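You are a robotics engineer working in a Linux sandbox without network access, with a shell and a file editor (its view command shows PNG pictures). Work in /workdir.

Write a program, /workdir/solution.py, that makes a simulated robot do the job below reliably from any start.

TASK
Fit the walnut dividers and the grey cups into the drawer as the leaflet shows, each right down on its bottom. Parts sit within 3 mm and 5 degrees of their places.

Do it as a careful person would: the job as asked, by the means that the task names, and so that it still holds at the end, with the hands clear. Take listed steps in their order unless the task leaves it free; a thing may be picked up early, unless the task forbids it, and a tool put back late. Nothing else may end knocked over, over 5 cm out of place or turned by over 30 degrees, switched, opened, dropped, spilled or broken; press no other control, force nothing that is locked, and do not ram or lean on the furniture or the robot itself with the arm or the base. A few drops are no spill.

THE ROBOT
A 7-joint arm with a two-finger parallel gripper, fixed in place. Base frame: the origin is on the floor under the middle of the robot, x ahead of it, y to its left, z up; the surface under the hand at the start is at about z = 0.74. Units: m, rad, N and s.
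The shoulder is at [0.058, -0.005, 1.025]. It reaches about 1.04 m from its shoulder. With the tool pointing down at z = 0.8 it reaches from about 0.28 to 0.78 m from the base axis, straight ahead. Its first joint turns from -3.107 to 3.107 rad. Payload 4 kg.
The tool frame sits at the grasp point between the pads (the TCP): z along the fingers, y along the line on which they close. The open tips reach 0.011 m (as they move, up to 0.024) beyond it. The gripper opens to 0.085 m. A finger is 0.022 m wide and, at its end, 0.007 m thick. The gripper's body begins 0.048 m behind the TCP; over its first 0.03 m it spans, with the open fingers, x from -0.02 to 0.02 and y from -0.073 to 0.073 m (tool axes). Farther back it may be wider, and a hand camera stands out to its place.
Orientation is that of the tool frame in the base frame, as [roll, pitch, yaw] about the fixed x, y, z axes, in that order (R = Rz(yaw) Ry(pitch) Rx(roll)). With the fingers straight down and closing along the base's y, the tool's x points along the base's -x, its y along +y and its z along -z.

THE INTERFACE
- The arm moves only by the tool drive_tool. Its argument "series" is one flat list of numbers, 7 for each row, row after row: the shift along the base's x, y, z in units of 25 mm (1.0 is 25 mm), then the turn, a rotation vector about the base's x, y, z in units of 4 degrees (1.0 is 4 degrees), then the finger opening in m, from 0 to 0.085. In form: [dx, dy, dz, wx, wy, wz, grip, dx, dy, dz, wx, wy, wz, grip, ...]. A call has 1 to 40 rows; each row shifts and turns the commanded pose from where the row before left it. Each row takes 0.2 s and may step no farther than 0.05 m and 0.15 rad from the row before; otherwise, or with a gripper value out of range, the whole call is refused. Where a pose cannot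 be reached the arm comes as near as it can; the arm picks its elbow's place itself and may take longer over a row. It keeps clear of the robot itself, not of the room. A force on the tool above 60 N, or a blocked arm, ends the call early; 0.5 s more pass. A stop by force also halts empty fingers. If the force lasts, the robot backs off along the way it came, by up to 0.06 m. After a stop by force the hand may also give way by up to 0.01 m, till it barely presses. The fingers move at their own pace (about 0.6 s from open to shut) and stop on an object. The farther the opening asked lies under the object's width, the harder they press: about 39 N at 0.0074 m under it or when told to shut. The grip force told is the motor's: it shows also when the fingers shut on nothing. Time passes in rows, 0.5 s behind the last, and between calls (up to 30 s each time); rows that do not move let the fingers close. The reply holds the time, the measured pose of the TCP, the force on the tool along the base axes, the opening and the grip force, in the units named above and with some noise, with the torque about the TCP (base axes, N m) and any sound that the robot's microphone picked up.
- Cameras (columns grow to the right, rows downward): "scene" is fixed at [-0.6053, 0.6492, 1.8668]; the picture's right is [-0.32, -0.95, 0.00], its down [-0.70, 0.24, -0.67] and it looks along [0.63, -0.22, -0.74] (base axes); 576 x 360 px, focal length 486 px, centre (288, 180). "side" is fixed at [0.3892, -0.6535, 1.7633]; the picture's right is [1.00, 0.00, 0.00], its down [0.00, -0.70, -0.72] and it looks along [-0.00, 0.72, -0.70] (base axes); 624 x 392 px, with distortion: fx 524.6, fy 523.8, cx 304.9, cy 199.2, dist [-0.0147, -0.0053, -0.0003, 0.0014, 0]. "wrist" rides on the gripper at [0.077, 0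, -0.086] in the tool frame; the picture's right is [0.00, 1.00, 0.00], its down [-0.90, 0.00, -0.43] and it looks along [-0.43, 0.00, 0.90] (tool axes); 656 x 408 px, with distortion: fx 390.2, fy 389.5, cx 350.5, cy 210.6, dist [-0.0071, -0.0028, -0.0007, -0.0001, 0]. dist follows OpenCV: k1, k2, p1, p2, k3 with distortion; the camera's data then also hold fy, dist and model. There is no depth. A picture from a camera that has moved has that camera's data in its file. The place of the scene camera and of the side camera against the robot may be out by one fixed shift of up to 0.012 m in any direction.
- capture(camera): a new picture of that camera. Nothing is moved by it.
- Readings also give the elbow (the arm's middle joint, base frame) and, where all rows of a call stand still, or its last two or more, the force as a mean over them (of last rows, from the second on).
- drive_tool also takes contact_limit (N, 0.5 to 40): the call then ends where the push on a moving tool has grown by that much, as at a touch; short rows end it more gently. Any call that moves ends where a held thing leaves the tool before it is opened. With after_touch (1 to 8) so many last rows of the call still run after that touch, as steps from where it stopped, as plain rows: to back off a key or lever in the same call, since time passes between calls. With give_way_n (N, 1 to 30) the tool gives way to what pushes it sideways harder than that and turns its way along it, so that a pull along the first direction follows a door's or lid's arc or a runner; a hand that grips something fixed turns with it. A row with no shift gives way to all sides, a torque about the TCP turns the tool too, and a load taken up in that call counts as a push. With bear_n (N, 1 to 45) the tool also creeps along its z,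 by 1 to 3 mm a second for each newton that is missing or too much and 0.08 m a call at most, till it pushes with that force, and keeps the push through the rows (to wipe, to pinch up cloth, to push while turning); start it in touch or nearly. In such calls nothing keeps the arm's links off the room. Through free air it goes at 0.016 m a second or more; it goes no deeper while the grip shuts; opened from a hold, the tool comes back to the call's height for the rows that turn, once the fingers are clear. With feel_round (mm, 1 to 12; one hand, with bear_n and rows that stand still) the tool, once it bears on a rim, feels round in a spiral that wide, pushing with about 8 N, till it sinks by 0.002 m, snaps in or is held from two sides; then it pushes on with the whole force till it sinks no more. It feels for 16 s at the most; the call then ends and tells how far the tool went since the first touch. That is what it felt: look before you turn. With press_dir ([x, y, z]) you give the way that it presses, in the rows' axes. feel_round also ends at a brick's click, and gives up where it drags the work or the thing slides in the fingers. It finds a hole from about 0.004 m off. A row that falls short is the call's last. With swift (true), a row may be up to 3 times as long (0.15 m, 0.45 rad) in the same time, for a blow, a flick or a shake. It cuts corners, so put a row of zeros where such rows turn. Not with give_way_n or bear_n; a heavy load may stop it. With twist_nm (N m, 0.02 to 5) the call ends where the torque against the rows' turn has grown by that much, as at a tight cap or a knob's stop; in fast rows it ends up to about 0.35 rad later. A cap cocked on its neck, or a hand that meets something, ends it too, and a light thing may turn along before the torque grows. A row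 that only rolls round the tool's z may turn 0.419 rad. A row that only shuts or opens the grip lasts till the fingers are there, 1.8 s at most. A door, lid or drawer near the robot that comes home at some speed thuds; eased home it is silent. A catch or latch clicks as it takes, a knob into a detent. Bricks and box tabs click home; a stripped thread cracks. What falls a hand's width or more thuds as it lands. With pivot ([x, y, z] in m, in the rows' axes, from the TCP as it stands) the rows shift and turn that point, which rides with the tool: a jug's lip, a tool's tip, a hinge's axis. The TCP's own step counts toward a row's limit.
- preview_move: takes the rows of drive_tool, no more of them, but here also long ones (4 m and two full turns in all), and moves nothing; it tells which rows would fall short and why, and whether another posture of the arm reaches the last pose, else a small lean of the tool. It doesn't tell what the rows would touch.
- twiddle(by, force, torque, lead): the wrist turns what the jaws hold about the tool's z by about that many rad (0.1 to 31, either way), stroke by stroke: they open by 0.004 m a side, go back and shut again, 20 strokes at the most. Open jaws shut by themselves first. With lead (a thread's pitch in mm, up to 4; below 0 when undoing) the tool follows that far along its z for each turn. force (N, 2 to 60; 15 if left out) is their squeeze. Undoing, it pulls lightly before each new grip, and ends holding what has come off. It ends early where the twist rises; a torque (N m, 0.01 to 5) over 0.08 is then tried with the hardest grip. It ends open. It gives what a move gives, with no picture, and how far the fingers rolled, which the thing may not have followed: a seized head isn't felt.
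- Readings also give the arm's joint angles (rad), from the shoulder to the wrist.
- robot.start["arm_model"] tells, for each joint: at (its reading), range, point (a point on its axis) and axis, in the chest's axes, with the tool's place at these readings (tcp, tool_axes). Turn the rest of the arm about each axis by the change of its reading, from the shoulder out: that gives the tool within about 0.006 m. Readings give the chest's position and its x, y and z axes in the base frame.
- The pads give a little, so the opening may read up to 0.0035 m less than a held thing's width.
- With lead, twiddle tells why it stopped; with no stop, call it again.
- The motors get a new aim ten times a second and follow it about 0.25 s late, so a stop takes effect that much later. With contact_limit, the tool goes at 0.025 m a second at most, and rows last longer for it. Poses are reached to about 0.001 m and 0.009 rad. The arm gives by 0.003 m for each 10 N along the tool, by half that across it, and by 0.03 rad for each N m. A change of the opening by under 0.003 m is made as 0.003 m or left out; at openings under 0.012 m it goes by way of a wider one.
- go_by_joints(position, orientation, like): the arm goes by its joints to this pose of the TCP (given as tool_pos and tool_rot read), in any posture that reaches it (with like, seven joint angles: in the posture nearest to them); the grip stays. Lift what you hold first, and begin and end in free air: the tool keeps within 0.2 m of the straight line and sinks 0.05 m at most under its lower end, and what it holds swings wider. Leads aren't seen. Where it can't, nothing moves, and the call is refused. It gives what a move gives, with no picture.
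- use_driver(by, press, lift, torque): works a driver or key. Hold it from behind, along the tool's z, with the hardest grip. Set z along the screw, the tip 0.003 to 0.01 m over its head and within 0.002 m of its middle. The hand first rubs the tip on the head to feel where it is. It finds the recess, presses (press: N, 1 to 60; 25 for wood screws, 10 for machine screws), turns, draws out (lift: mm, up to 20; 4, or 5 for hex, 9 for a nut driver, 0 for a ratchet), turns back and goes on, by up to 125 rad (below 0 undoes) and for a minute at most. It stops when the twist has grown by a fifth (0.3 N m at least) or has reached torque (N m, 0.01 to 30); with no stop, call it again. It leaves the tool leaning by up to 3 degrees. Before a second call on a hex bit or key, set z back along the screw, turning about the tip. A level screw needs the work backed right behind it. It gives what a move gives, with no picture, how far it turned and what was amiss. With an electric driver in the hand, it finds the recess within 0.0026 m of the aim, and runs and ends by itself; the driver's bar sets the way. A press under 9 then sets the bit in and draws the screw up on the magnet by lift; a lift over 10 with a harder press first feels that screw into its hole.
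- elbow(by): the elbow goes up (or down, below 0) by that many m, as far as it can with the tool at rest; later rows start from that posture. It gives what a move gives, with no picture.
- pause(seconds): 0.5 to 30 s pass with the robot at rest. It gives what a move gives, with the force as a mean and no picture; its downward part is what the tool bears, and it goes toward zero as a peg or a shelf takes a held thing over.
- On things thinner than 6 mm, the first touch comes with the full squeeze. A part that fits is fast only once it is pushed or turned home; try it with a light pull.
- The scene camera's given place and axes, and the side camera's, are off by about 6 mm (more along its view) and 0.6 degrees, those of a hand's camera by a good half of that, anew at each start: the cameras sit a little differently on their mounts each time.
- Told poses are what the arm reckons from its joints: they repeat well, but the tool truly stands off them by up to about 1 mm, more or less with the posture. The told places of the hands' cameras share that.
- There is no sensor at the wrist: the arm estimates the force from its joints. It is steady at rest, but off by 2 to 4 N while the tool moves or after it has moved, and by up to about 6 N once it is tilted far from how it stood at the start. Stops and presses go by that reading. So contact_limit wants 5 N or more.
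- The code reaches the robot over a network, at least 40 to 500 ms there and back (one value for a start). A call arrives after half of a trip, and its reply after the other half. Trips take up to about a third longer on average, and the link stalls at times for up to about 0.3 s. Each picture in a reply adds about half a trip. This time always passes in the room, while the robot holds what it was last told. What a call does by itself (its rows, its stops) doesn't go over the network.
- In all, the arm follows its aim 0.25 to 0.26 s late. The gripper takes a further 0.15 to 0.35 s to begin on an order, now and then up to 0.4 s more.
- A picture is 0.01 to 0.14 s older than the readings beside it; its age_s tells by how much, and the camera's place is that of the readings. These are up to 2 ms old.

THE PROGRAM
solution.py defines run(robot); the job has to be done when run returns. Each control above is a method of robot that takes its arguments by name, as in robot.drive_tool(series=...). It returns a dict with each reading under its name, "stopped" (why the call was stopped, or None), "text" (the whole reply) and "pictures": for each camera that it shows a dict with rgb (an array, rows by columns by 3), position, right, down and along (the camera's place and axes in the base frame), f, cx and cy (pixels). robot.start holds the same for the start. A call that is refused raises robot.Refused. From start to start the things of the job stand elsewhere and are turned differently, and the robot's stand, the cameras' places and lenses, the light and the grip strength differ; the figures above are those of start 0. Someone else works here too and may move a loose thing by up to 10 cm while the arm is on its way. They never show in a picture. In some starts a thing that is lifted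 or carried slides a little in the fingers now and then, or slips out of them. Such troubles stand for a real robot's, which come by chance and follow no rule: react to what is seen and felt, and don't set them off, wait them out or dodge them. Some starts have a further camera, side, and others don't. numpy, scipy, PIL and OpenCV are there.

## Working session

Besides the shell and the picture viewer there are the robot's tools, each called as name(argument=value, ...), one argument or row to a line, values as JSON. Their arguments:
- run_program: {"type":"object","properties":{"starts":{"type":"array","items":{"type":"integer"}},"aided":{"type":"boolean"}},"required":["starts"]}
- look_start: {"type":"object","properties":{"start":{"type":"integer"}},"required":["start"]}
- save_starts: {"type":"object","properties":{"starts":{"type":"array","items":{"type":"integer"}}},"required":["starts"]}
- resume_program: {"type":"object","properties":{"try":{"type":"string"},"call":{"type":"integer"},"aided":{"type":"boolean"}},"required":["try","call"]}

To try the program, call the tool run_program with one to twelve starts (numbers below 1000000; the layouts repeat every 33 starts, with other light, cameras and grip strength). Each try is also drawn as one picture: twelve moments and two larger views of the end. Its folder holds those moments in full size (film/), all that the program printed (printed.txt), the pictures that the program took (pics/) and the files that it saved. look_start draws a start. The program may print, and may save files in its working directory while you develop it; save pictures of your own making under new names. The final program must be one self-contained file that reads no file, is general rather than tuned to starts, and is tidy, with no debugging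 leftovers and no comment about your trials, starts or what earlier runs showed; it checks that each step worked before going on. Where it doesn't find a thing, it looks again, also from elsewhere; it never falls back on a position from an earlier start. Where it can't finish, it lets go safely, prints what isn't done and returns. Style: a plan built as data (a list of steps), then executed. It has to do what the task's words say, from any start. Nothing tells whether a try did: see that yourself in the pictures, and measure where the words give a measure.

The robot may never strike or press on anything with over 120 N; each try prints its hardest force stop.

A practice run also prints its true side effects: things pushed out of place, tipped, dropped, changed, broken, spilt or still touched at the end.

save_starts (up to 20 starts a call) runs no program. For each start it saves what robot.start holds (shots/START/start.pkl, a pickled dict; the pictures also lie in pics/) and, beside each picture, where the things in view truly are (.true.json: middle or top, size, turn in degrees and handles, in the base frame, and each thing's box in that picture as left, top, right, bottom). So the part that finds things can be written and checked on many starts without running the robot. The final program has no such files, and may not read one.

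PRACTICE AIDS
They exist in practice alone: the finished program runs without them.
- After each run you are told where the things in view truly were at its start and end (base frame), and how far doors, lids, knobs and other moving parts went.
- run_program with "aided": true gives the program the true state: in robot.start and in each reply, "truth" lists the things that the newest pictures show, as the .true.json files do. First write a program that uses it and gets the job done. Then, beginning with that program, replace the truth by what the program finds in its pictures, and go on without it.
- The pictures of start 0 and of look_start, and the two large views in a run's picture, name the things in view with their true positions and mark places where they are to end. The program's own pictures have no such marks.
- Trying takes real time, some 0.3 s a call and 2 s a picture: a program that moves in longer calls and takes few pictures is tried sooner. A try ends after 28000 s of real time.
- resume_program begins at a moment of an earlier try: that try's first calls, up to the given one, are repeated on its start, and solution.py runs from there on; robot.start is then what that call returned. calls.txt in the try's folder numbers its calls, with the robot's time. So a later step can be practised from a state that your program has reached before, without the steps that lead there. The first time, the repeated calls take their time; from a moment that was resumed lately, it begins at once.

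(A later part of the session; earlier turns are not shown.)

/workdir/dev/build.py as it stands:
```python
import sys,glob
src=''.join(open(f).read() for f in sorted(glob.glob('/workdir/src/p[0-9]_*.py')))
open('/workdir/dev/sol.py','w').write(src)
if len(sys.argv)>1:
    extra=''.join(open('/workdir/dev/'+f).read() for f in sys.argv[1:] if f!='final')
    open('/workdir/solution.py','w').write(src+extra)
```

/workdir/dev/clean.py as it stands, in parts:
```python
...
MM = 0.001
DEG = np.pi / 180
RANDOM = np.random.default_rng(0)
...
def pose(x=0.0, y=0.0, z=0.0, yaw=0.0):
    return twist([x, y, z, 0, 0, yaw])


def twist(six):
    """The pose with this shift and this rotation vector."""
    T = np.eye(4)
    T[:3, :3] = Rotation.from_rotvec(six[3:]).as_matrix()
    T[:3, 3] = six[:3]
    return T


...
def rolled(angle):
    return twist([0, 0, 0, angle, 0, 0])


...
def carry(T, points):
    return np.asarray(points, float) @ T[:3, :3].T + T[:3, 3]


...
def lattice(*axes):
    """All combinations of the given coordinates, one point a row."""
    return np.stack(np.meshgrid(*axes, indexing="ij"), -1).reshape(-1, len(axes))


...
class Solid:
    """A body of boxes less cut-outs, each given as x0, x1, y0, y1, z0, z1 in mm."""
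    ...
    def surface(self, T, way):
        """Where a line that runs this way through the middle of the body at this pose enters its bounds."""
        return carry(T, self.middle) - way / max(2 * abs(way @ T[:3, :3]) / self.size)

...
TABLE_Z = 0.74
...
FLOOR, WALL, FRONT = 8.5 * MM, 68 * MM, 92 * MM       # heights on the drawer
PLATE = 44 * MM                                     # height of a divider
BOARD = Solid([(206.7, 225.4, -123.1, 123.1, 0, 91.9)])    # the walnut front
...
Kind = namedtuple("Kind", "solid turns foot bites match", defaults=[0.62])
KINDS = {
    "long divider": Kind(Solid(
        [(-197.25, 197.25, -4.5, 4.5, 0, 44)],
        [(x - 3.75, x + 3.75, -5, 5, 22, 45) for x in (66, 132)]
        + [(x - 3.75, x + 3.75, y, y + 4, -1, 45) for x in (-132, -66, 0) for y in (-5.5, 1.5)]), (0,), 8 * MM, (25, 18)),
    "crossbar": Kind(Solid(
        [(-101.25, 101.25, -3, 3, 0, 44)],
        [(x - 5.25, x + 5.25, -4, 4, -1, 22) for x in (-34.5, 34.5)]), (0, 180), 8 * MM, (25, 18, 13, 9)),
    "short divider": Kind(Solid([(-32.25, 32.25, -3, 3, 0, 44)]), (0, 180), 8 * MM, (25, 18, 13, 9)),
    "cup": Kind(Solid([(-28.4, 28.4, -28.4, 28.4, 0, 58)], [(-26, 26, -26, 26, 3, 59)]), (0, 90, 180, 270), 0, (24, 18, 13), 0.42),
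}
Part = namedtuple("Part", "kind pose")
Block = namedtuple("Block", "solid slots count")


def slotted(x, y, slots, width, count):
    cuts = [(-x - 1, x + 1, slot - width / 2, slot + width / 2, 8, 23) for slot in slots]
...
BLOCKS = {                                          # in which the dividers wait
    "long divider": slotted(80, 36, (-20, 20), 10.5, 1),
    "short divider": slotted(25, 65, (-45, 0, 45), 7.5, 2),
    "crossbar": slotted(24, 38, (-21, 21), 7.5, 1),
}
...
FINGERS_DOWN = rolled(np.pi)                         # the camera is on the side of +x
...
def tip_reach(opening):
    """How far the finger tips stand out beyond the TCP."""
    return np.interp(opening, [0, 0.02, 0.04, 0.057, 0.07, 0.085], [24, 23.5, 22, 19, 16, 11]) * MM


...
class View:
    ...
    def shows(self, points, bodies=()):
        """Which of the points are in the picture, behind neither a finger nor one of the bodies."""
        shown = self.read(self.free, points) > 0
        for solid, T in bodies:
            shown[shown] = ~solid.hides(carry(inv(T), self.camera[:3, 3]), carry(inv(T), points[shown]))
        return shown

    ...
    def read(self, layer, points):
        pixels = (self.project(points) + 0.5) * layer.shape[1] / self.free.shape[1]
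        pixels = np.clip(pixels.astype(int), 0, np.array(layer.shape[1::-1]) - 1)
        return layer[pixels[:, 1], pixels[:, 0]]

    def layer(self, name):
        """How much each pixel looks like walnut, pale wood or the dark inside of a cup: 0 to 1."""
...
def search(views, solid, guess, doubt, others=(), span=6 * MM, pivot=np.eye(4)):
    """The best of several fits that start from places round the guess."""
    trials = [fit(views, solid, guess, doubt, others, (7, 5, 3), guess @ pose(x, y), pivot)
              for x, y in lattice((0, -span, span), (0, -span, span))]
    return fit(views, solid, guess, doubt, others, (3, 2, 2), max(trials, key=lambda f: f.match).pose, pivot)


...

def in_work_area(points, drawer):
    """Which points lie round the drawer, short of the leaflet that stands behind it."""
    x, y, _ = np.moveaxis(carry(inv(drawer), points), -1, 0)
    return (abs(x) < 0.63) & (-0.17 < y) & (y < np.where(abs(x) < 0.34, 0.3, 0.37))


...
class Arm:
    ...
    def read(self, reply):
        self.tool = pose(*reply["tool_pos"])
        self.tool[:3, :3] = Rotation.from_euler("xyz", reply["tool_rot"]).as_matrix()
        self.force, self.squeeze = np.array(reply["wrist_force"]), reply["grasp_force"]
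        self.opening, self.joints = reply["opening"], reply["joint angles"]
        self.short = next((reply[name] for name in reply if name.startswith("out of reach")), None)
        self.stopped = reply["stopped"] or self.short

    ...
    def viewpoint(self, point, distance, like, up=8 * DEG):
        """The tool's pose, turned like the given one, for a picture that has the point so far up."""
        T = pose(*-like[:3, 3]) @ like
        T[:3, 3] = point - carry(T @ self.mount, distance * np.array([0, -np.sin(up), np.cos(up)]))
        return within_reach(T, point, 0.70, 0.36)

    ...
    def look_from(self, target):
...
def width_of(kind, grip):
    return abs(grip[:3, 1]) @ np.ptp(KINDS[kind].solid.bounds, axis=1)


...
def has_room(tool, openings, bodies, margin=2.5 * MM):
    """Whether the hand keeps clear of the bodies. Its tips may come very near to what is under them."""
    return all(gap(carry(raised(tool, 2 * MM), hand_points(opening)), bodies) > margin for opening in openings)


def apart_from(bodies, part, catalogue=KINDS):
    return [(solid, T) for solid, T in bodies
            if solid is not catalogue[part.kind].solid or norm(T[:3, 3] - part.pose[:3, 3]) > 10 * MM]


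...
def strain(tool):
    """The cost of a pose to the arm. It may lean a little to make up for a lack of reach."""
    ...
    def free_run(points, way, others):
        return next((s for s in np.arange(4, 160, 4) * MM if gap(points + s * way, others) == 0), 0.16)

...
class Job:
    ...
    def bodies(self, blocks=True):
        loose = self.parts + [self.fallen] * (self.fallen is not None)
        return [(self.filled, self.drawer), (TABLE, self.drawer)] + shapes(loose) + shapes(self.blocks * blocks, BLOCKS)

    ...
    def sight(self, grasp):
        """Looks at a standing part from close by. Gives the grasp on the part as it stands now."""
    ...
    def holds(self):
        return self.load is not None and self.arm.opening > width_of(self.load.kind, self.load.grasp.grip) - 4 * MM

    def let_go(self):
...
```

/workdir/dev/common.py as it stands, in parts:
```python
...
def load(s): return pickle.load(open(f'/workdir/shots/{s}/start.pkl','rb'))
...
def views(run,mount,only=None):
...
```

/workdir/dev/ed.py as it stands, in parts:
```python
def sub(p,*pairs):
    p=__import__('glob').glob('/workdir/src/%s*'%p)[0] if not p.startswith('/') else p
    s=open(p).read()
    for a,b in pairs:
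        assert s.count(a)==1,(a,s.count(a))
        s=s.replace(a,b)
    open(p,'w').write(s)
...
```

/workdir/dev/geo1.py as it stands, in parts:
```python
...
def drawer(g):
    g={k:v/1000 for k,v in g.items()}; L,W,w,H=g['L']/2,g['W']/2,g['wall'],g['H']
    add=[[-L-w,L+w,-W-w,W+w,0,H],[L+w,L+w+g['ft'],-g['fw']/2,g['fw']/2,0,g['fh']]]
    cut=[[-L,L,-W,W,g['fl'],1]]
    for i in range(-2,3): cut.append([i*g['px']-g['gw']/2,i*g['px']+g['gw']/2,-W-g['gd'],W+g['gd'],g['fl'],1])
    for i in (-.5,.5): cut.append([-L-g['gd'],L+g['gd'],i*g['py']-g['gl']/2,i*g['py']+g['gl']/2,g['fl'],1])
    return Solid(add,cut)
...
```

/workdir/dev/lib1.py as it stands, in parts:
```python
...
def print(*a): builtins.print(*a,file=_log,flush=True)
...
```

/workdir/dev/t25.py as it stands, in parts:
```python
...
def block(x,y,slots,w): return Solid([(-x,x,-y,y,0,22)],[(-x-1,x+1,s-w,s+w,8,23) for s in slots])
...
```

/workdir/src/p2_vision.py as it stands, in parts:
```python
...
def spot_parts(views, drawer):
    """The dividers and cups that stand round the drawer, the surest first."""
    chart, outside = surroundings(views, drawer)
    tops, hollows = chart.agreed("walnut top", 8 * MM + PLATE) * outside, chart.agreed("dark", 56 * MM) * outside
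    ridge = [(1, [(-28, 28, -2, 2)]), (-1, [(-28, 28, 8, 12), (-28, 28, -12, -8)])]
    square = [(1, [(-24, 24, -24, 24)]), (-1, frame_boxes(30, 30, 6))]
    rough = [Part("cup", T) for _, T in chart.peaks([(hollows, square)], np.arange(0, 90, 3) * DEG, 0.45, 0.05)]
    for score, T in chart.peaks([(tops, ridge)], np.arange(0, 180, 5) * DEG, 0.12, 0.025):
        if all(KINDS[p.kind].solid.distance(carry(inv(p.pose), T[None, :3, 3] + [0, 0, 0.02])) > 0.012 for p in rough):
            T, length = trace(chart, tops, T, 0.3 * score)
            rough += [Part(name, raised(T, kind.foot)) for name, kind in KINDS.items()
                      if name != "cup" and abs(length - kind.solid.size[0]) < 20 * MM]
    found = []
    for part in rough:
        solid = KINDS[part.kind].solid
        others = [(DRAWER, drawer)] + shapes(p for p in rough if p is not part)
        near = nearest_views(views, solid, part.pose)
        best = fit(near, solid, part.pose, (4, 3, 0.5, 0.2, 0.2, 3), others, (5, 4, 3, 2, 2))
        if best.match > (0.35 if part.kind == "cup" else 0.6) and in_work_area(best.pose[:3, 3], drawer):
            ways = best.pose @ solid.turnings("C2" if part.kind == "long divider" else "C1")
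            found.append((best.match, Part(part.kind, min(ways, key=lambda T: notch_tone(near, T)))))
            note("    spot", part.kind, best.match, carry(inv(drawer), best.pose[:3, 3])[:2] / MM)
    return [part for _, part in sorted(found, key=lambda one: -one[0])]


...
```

```bash
cd /workdir/dev; cp -r ../src ../src_038b; cat ed.py; cat strip.py; cat rec.py; cat ds.sh 2>/dev/null; cat ds.py; cat sm.sh; cat cl.sh
```

```text
def sub(p,*pairs):
    p=__import__('glob').glob('/workdir/src/%s*'%p)[0] if not p.startswith('/') else p
    s=open(p).read()
    for a,b in pairs:
        assert s.count(a)==1,(a,s.count(a))
        s=s.replace(a,b)
    open(p,'w').write(s)
def between(p,a,b,new):
    p=__import__('glob').glob('/workdir/src/%s*'%p)[0]
    s=open(p).read(); assert s.count(a)==1,(a,s.count(a)); i=s.index(a); j=s.index(b,i) if b else len(s)
    open(p,'w').write(s[:i]+new+s[j:])
# builds the clean file: strip.py [out]
import ast,glob,sys,re
src=''.join(open(f).read() for f in sorted(glob.glob('/workdir/src/p[0-9]_*.py')))
lines=src.split('\n'); drop=set()
for n in ast.walk(ast.parse(src)):
    if isinstance(n,ast.Expr) and isinstance(n.value,ast.Call) and getattr(n.value.func,'id','') in('note','mark'):
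        drop|=set(range(n.lineno-1,n.end_lineno))
src='\n'.join(l for i,l in enumerate(lines) if i not in drop)
src=src.replace('U = np.repeat([MM, DEG], 3)\n\n\n','')
for a,b in [('met = not arm.drive(','arm.drive('),('free = self.arm.drive(rows, contact_limit=GENTLE)','self.arm.drive(rows, contact_limit=GENTLE)'),('free = self.arm.line(self.at(below - self.depth), 1.5','self.arm.line(self.at(below - self.depth), 1.5')]:
    src=src.replace(a,b)
tree=ast.parse(src)
# unused locals, unused globals, unknown names
import builtins,symtable
for f in ast.walk(tree):
    if isinstance(f,ast.FunctionDef):
        st={n.id for n in ast.walk(f) if isinstance(n,ast.Name) and isinstance(n.ctx,ast.Store)}|{a.arg for a in f.args.args}
        ld={n.id for n in ast.walk(f) if isinstance(n,ast.Name) and isinstance(n.ctx,ast.Load)}
        if st-ld-{'_','self'}: print('unused in',f.name,st-ld-{'_','self'})
words=re.findall(r'\w+',src)
from collections import Counter
c=Counter(words); top=symtable.symtable(src,'x','exec')
names={s.get_name() for s in top.get_symbols() if s.is_assigned() or s.is_imported()}
print('used once:',[n for n in names|{f.name for f in ast.walk(tree) if isinstance(f,ast.FunctionDef)} if c[n]<2])
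def walk(t):
    for s in t.get_symbols():
        if s.is_global() and s.get_name() not in names and not hasattr(builtins,s.get_name()): print('UNKNOWN',s.get_name())
    for k in t.get_children(): walk(k)
walk(top)
print('lines',src.count('\n'),'longest',max(map(len,src.split('\n'))),'over 125:',sum(len(l)>125 for l in src.split('\n')))
open(sys.argv[1] if len(sys.argv)>1 else '/workdir/dev/clean.py','w').write(src)


# ---- development only
import pickle as _pk, os as _os, time as _time, traceback as _tb
np.set_printoptions(precision=2, suppress=True, linewidth=220)
_log = open("log.txt", "w"); _rec = []; _pics = [0]
def note(*a):
    print("#%d p%d" % (len(_rec), _pics[0]), *[round(float(x), 2) if isinstance(x, (float, np.floating)) else x for x in a], file=_log, flush=True)
class _Recorder:
    def __init__(s, r): s.r = r; s.start = r.start; s.Refused = r.Refused
    def __getattr__(s, n):
        def call(**k):
            rep = getattr(s.r, n)(**k); keep = dict(rep)
            if rep.get("pictures"):
                _pics[0] += 1
                keep["pictures"] = {c: {**p, "rgb": cv2.imencode(".png", np.asarray(p["rgb"], np.uint8))[1]} for c, p in rep["pictures"].items()}
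            _rec.append((n, k, keep))
            if rep.get("stopped") or "sound" in rep["text"] or "hear" in rep["text"]: note("  !!", n, (rep["stopped"] or "").split(";")[0][:90], [l for l in rep["text"].split("\n") if "sound" in l or "hear" in l])
            return rep
        return call
_run = run
def run(robot):
    t = _time.time()
    try: _run(_Recorder(robot))
    except BaseException as e: note("CRASH", repr(e), _tb.format_exc().split("\n")[-4:-2]); print(_tb.format_exc())
    finally:
        note("real", _time.time() - t, "cpu", _time.process_time())
        _pk.dump((robot.start, _rec), open("rec.pkl", "wb"))
_marks = []
def mark(job):
    st = {k: v for k, v in job.__dict__.items() if k not in ("robot", "arm", "filled", "parts", "blocks", "first_blocks", "done", "load", "fallen", "doubted")}
    st["parts"] = [tuple(p) for p in job.parts]; st["blocks"] = [tuple(p) for p in job.blocks]; st["first_blocks"] = [tuple(p) for p in job.first_blocks]; st["done"] = len(job.done); st["fallen"] = job.fallen and tuple(job.fallen)
    _marks.append((_base[0] + len(_rec), st, {k: v for k, v in job.arm.__dict__.items() if k != "robot"}))
    _pk.dump(_marks, open("marks.pkl", "wb")); note("MARK", _base[1] + len(_marks) - 1, "call", _marks[-1][0], "t", _rec and [r[2]["t"] for r in _rec if "t" in r[2]][-1])
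_base = [0, 0]

def true_part(T, m=(0, 0, 0.022)):
    tr = _rec[-1][2].get("truth")
    if not tr: return ""
    c = carry(T, m); t = min(tr, key=lambda t: norm(c - t["centre"]) + ("block" in t["name"] or "drawer" in t["name"]))
    return "TRUE %s d=%s tilt %s z %s" % (t["name"][:5], (carry(inv(T), t["centre"]) - m).round(4) * 1000, "%s/%.0f" % (t["tilt"], np.degrees(np.arccos(np.clip(T[2, 2], -1, 1)))), np.array(t["foot_top_z"]) * 1000 - 740)
# one line for each loss in the runs
import sys,glob,re
for d in sorted(glob.glob('/workdir/runs/%s*'%sys.argv[1])):
    print('==',d.split('/')[-1]); line=None; m=-1; last=None
    for l in open(d+'/log.txt'):
        l=re.sub(r'np.float64|array|[()\[\],]',' ',l); w=l.split(); t=w[2:]
        if not t: continue
        add=None
        if t[0]=='MARK': m+=1
        elif t[0]=='DROPPED' or 'left the tool' in l and t[0]=='!!':
            if line: print('  ',line)
            line=''; add='%s m%d %s'%(w[0],m,'drop '+t[1] if t[0]=='DROPPED' else 'SLIP')
        elif t[0]=='fallen': last=[round(float(x)) for x in t[-6:-3]]
        elif t[0]=='LOCATED':
            i=[k for k,x in enumerate(t) if x.startswith('d=')]
            e=max(abs(float(x)) for x in t[i[0]+1:i[0]+4]) if i else -1
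            add='L%s(%s e%.0f %s)'%(t[t.index('TRUE')-1] if i else t[-1],','.join(map(str,last)),e,t[i[0]+5] if i else '')
        elif t[0]=='RIGHT': add='none' if t[2]=='None' else 'w%.0f:%.0f/%.0f%s'%(float(t[3]),*[__import__('math').degrees(__import__('math').acos(min(1,-float(x)))) for x in (t[6],t[9])],'F' if float(t[12])>80 else '')
        elif t[0]=='DRAG': add='nodrag' if t[1] in('None','False') else 'drag(%s)'%','.join(x.split('.')[0] for x in t[4:])
        elif t[:2]==['put','down']: add='p%s=%.0f'%(t[2],float(t[3]))
        elif t[0]=='TROUBLE' and 'practice' not in l and 'left the tool' not in l: add='[%s %s]'%(w[0],' '.join(t[1:])[:60])
        elif t[0] in('GAVE','CRASH','TIDY'): add=' '.join(t)[:200]
        elif t[0]=='!!' and 'as was asked' not in l and 'heard' not in l: add='!!'+' '.join(t[2:])[:50]
        if add: line=(line or '')+' '+add
    if line: print('  ',line[:int(sys.argv[2]) if len(sys.argv)>2 else 600])
#!/bin/bash
# one-paragraph summary of each run folder
for d in /workdir/runs/$1*; do echo "== $(basename $d) pushes $(grep -c ' push [0-9]' $d/log.txt) failed $(grep -c FAILED $d/log.txt) rubs $(grep -c ' rub' $d/log.txt) last $(grep MARK $d/log.txt | tail -1 | cut -d' ' -f3-4) surveys $(grep ' survey' $d/log.txt | cut -d' ' -f4 | tr '\n' ' ')"; grep -e TROUBLE -e CRASH -e 'put down' -e '!!' $d/log.txt | grep -v 'as much as was asked \[\]' | sed 's/  */ /g' | cut -c1-${2:-130} | head -${3:-12}; done
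#!/bin/bash
sed 's/np.float64//g; s/array//g; s/  */ /g; s/\[ /[/g; s/ \]/]/g; s/\(\.[0-9][0-9]\)[0-9]*/\1/g; s/ divider//' | cut -c1-${1:-170}
```

```bash
cd /workdir/dev; cat > e6.py <<'EOF'
from ed import *
sub('p4',('''        return self.load is not None and self.arm.opening > width_of(self.load.kind, self.load.grasp.grip) - 4 * MM
''','''        if self.load is None or self.arm.squeeze < 5:
            return False
        return self.arm.opening > width_of(self.load.kind, self.load.grasp.grip) - 4 * MM
'''))
sub('p2',('''def in_work_area(points, drawer):
    """Which points lie round the drawer, short of the leaflet that stands behind it."""
    x, y, _ = np.moveaxis(carry(inv(drawer), points), -1, 0)
    return (abs(x) < 0.63) & (-0.17 < y) & (y < np.where(abs(x) < 0.34, 0.3, 0.37))
''','''def in_work_area(points, drawer, front=0.17):
    """Which points lie round the drawer: no farther before it than this, and short of the leaflet behind it."""
    x, y, _ = np.moveaxis(carry(inv(drawer), points), -1, 0)
    return (abs(x) < 0.63) & (-front < y) & (y < np.where(abs(x) < 0.34, 0.3, 0.37))
'''),('and in_work_area(best.pose[:3, 3], drawer):','and in_work_area(best.pose[:3, 3], drawer, np.inf):'))
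EOF
python3 e6.py; python3 build.py rec.py; python3 strip.py; awk 'length>120{print FILENAME":"NR": "length}' clean.py | wc -l; awk 'length>120{print NR": "$0}' clean.py
```

```text
used once: []
lines 1659 longest 135 over 125: 10
20
169:         return self.edges[edge, 0] + share[:, None] * spans[edge], spans[edge] / norm(spans[edge], axis=1)[:, None], edge
209:         + [(x - 3.75, x + 3.75, y, y + 4, -1, 45) for x in (-132, -66, 0) for y in (-5.5, 1.5)]), (0,), 8 * MM, (25, 18)),
214:     "cup": Kind(Solid([(-28.4, 28.4, -28.4, 28.4, 0, 58)], [(-26, 26, -26, 26, 3, 59)]), (0, 90, 180, 270), 0, (24, 18, 13), 0.42),
270:     camera = np.r_[lattice(np.arange(45, 101, 11), np.linspace(-35, 35, 7), [-72]), lattice([100], (-35, 0, 35), (-100, -130))]
433:         match = np.average((abs(gaps - slopes @ step) < 1) & (weights > 0.15), weights=np.bincount(edges)[edges] ** -0.5)
446:     """The correction to the camera's seat on the hand, and the drawer's pose, from the drawer seen from several sides."""
545:     points = carry(T, lattice((65, 67, 131, 133), *([(-1, 0, 1), [44]] if T[2, 2] > 0.9 else [[0], (30, 34, 38, 42)])) * MM)
546:     return np.concatenate([[1]] + [v.read(v.layer("walnut top"), points)[v.shows(points, bodies)] for v in views]).mean()
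550:     """How much like walnut the least likely corner of a standing divider looks. Its long edges don't tell a shift along them."""
558:     """How clearly a cup at this pose shows slanting inner edges where its mouth should be: about 1 if that is out of sight."""
643:             strays.append(eye + pairs * (TABLE_Z + RANDOM.uniform(0, 0.07, (len(pairs), 1, 1)) - eye[2]) / pairs[..., 2:])
960:     return pose(BOARD.bounds[0, 0] + 4 * MM + PLATE / 2, y, FRONT + KINDS[kind].solid.size[1] / 2, -np.pi / 2) @ rolled(np.pi / 2)
1040:     tools = [pose(*solid.surface(T, tool[:3, 2])) @ tool @ pose(z=-tip_reach(0) - 11 * MM * abs(tool[2, 0])) for tool in tools]
1041:     return sorted((tool for tool in tools if has_room(tool, [0], bodies)), key=lambda tool: strain(tool) + 20 * tool[2, 2])
1071:             for distance, beyond in lattice(np.arange(8 * MM, free_run(core, way, firm) - 4 * MM, 8 * MM), (0, 17 * MM)):
1137:         starts = [twist(np.r_[ahead * depth * MM, across * angle * DEG]) for depth, angle in lattice((0, 6, 12), (0, -10, 10))]
1384:         self.blocks = seen + [old for old in self.blocks if sum(new.kind == old.kind for new in seen) < BLOCKS[old.kind].count
1419:         found = search(views, BLOCKS[block.kind].solid, block.pose, (5, 5, 0.3, 0.1, 0.1, 3), apart_from(self.bodies(), block, BLOCKS))
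1430:                 views.append(self.arm.look_from(self.arm.viewpoint(middle, 0.23 + solid.size[0] / 2, like @ FINGERS_DOWN, 4 * DEG)))
1435:             if rests and found.match > KINDS[kind].match + 0.06 and norm(carry(found.pose, solid.middle) - middle) < 0.04:
```

```bash
cd /workdir/dev; cat > e7.py <<'EOF'
from ed import *
sub('p1',
('''        return self.edges[edge, 0] + share[:, None] * spans[edge], spans[edge] / norm(spans[edge], axis=1)[:, None], edge
''','''        spans = spans[edge]
        return self.edges[edge, 0] + share[:, None] * spans, spans / norm(spans, axis=1)[:, None], edge
'''),
('''    "long divider": Kind(Solid(
        [(-197.25, 197.25, -4.5, 4.5, 0, 44)],
        [(x - 3.75, x + 3.75, -5, 5, 22, 45) for x in (66, 132)]
        + [(x - 3.75, x + 3.75, y, y + 4, -1, 45) for x in (-132, -66, 0) for y in (-5.5, 1.5)]), (0,), 8 * MM, (25, 18)),
    "crossbar": Kind(Solid(
        [(-101.25, 101.25, -3, 3, 0, 44)],
        [(x - 5.25, x + 5.25, -4, 4, -1, 22) for x in (-34.5, 34.5)]), (0, 180), 8 * MM, (25, 18, 13, 9)),
    "short divider": Kind(Solid([(-32.25, 32.25, -3, 3, 0, 44)]), (0, 180), 8 * MM, (25, 18, 13, 9)),
    "cup": Kind(Solid([(-28.4, 28.4, -28.4, 28.4, 0, 58)], [(-26, 26, -26, 26, 3, 59)]), (0, 90, 180, 270), 0, (24, 18, 13), 0.42),
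''','''    "long divider": Kind(
        Solid([(-197.25, 197.25, -4.5, 4.5, 0, 44)],
              [(x - 3.75, x + 3.75, -5, 5, 22, 45) for x in (66, 132)]
              + [(x - 3.75, x + 3.75, y, y + 4, -1, 45) for x in (-132, -66, 0) for y in (-5.5, 1.5)]),
        turns=(0,), foot=8 * MM, bites=(25, 18)),
    "crossbar": Kind(
        Solid([(-101.25, 101.25, -3, 3, 0, 44)], [(x - 5.25, x + 5.25, -4, 4, -1, 22) for x in (-34.5, 34.5)]),
        turns=(0, 180), foot=8 * MM, bites=(25, 18, 13, 9)),
    "short divider": Kind(
        Solid([(-32.25, 32.25, -3, 3, 0, 44)]),
        turns=(0, 180), foot=8 * MM, bites=(25, 18, 13, 9)),
    "cup": Kind(
        Solid([(-28.4, 28.4, -28.4, 28.4, 0, 58)], [(-26, 26, -26, 26, 3, 59)]),
        turns=(0, 90, 180, 270), foot=0, bites=(24, 18, 13), match=0.42),
'''),
('''    camera = np.r_[lattice(np.arange(45, 101, 11), np.linspace(-35, 35, 7), [-72]), lattice([100], (-35, 0, 35), (-100, -130))]
''','''    camera = np.r_[lattice(np.arange(45, 101, 11), np.linspace(-35, 35, 7), [-72]),
                   lattice([100], (-35, 0, 35), (-100, -130))]
'''))
sub('p2',
('''        match = np.average((abs(gaps - slopes @ step) < 1) & (weights > 0.15), weights=np.bincount(edges)[edges] ** -0.5)
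''','''        met = (abs(gaps - slopes @ step) < 1) & (weights > 0.15)
        match = np.average(met, weights=np.bincount(edges)[edges] ** -0.5)
'''),
('''"""The correction to the camera's seat on the hand, and the drawer's pose, from the drawer seen from several sides."""''',
 '''"""The correction to the camera's seat on the hand, and the drawer's pose, from several views of the drawer."""'''),
('''    points = carry(T, lattice((65, 67, 131, 133), *([(-1, 0, 1), [44]] if T[2, 2] > 0.9 else [[0], (30, 34, 38, 42)])) * MM)
    return np.concatenate([[1]] + [v.read(v.layer("walnut top"), points)[v.shows(points, bodies)] for v in views]).mean()
''','''    ys, zs = ((-1, 0, 1), [44]) if T[2, 2] > 0.9 else ([0], (30, 34, 38, 42))
    points = carry(T, lattice((65, 67, 131, 133), ys, zs) * MM)
    tones = [view.read(view.layer("walnut top"), points)[view.shows(points, bodies)] for view in views]
    return np.concatenate([[1]] + tones).mean()
'''),
('''"""How much like walnut the least likely corner of a standing divider looks. Its long edges don't tell a shift along them."""''',
 '''"""How much like walnut a standing divider's least likely corner looks. That tells a shift along its length."""'''),
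('''"""How clearly a cup at this pose shows slanting inner edges where its mouth should be: about 1 if that is out of sight."""''',
 '''"""How clearly a cup at this pose shows slanting inner edges in its mouth: about 1 if that is out of sight."""'''),
('''            strays.append(eye + pairs * (TABLE_Z + RANDOM.uniform(0, 0.07, (len(pairs), 1, 1)) - eye[2]) / pairs[..., 2:])
''','''            levels = TABLE_Z + RANDOM.uniform(0, 0.07, (len(pairs), 1, 1))
            strays.append(eye + pairs * (levels - eye[2]) / pairs[..., 2:])
'''))
sub('p4',
('''    return pose(BOARD.bounds[0, 0] + 4 * MM + PLATE / 2, y, FRONT + KINDS[kind].solid.size[1] / 2, -np.pi / 2) @ rolled(np.pi / 2)
''','''    x, z = BOARD.bounds[0, 0] + 4 * MM + PLATE / 2, FRONT + KINDS[kind].solid.size[1] / 2
    return pose(x, y, z, -np.pi / 2) @ rolled(np.pi / 2)
'''),
('''    tools = [pose(*solid.surface(T, tool[:3, 2])) @ tool @ pose(z=-tip_reach(0) - 11 * MM * abs(tool[2, 0])) for tool in tools]
    return sorted((tool for tool in tools if has_room(tool, [0], bodies)), key=lambda tool: strain(tool) + 20 * tool[2, 2])
''','''    tools = [pose(*solid.surface(T, tool[:3, 2])) @ tool @ pose(z=-tip_reach(0) - 11 * MM * abs(tool[2, 0]))
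             for tool in tools]
    tools = [tool for tool in tools if has_room(tool, [0], bodies)]
    return sorted(tools, key=lambda tool: strain(tool) + 20 * tool[2, 2])
'''),
('''            for distance, beyond in lattice(np.arange(8 * MM, free_run(core, way, firm) - 4 * MM, 8 * MM), (0, 17 * MM)):
''','''            distances = np.arange(8 * MM, free_run(core, way, firm) - 4 * MM, 8 * MM)
            for distance, beyond in lattice(distances, (0, 17 * MM)):
'''),
('''        starts = [twist(np.r_[ahead * depth * MM, across * angle * DEG]) for depth, angle in lattice((0, 6, 12), (0, -10, 10))]
''','''        starts = [twist(np.r_[ahead * depth * MM, across * angle * DEG])
                  for depth, angle in lattice((0, 6, 12), (0, -10, 10))]
'''),
('''        self.blocks = seen + [old for old in self.blocks if sum(new.kind == old.kind for new in seen) < BLOCKS[old.kind].count
''','''        self.blocks = seen + [old for old in self.blocks
                              if sum(new.kind == old.kind for new in seen) < BLOCKS[old.kind].count
'''),
('''        found = search(views, BLOCKS[block.kind].solid, block.pose, (5, 5, 0.3, 0.1, 0.1, 3), apart_from(self.bodies(), block, BLOCKS))
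''','''        others = apart_from(self.bodies(), block, BLOCKS)
        found = search(views, BLOCKS[block.kind].solid, block.pose, (5, 5, 0.3, 0.1, 0.1, 3), others)
'''),
('''                views.append(self.arm.look_from(self.arm.viewpoint(middle, 0.23 + solid.size[0] / 2, like @ FINGERS_DOWN, 4 * DEG)))
''','''                viewpoint = self.arm.viewpoint(middle, 0.23 + solid.size[0] / 2, like @ FINGERS_DOWN, 4 * DEG)
                views.append(self.arm.look_from(viewpoint))
'''),
('''            if rests and found.match > KINDS[kind].match + 0.06 and norm(carry(found.pose, solid.middle) - middle) < 0.04:
''','''            aimed_at = norm(carry(found.pose, solid.middle) - middle) < 0.04
            if rests and aimed_at and found.match > KINDS[kind].match + 0.06:
'''))
EOF
python3 e7.py; python3 build.py rec.py; python3 strip.py; awk 'length>120{print NR": "$0}' clean.py; python3 -c "
import importlib.util,sys
s=importlib.util.spec_from_file_location('c','/workdir/dev/clean.py');m=importlib.util.module_from_spec(s);s.loader.exec_module(m);print('ok',m.KINDS['cup'][1:])"
```

```text
used once: []
lines 1679 longest 120 over 125: 0
ok ((0, 90, 180, 270), 0, (24, 18, 13), 0.42)
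```

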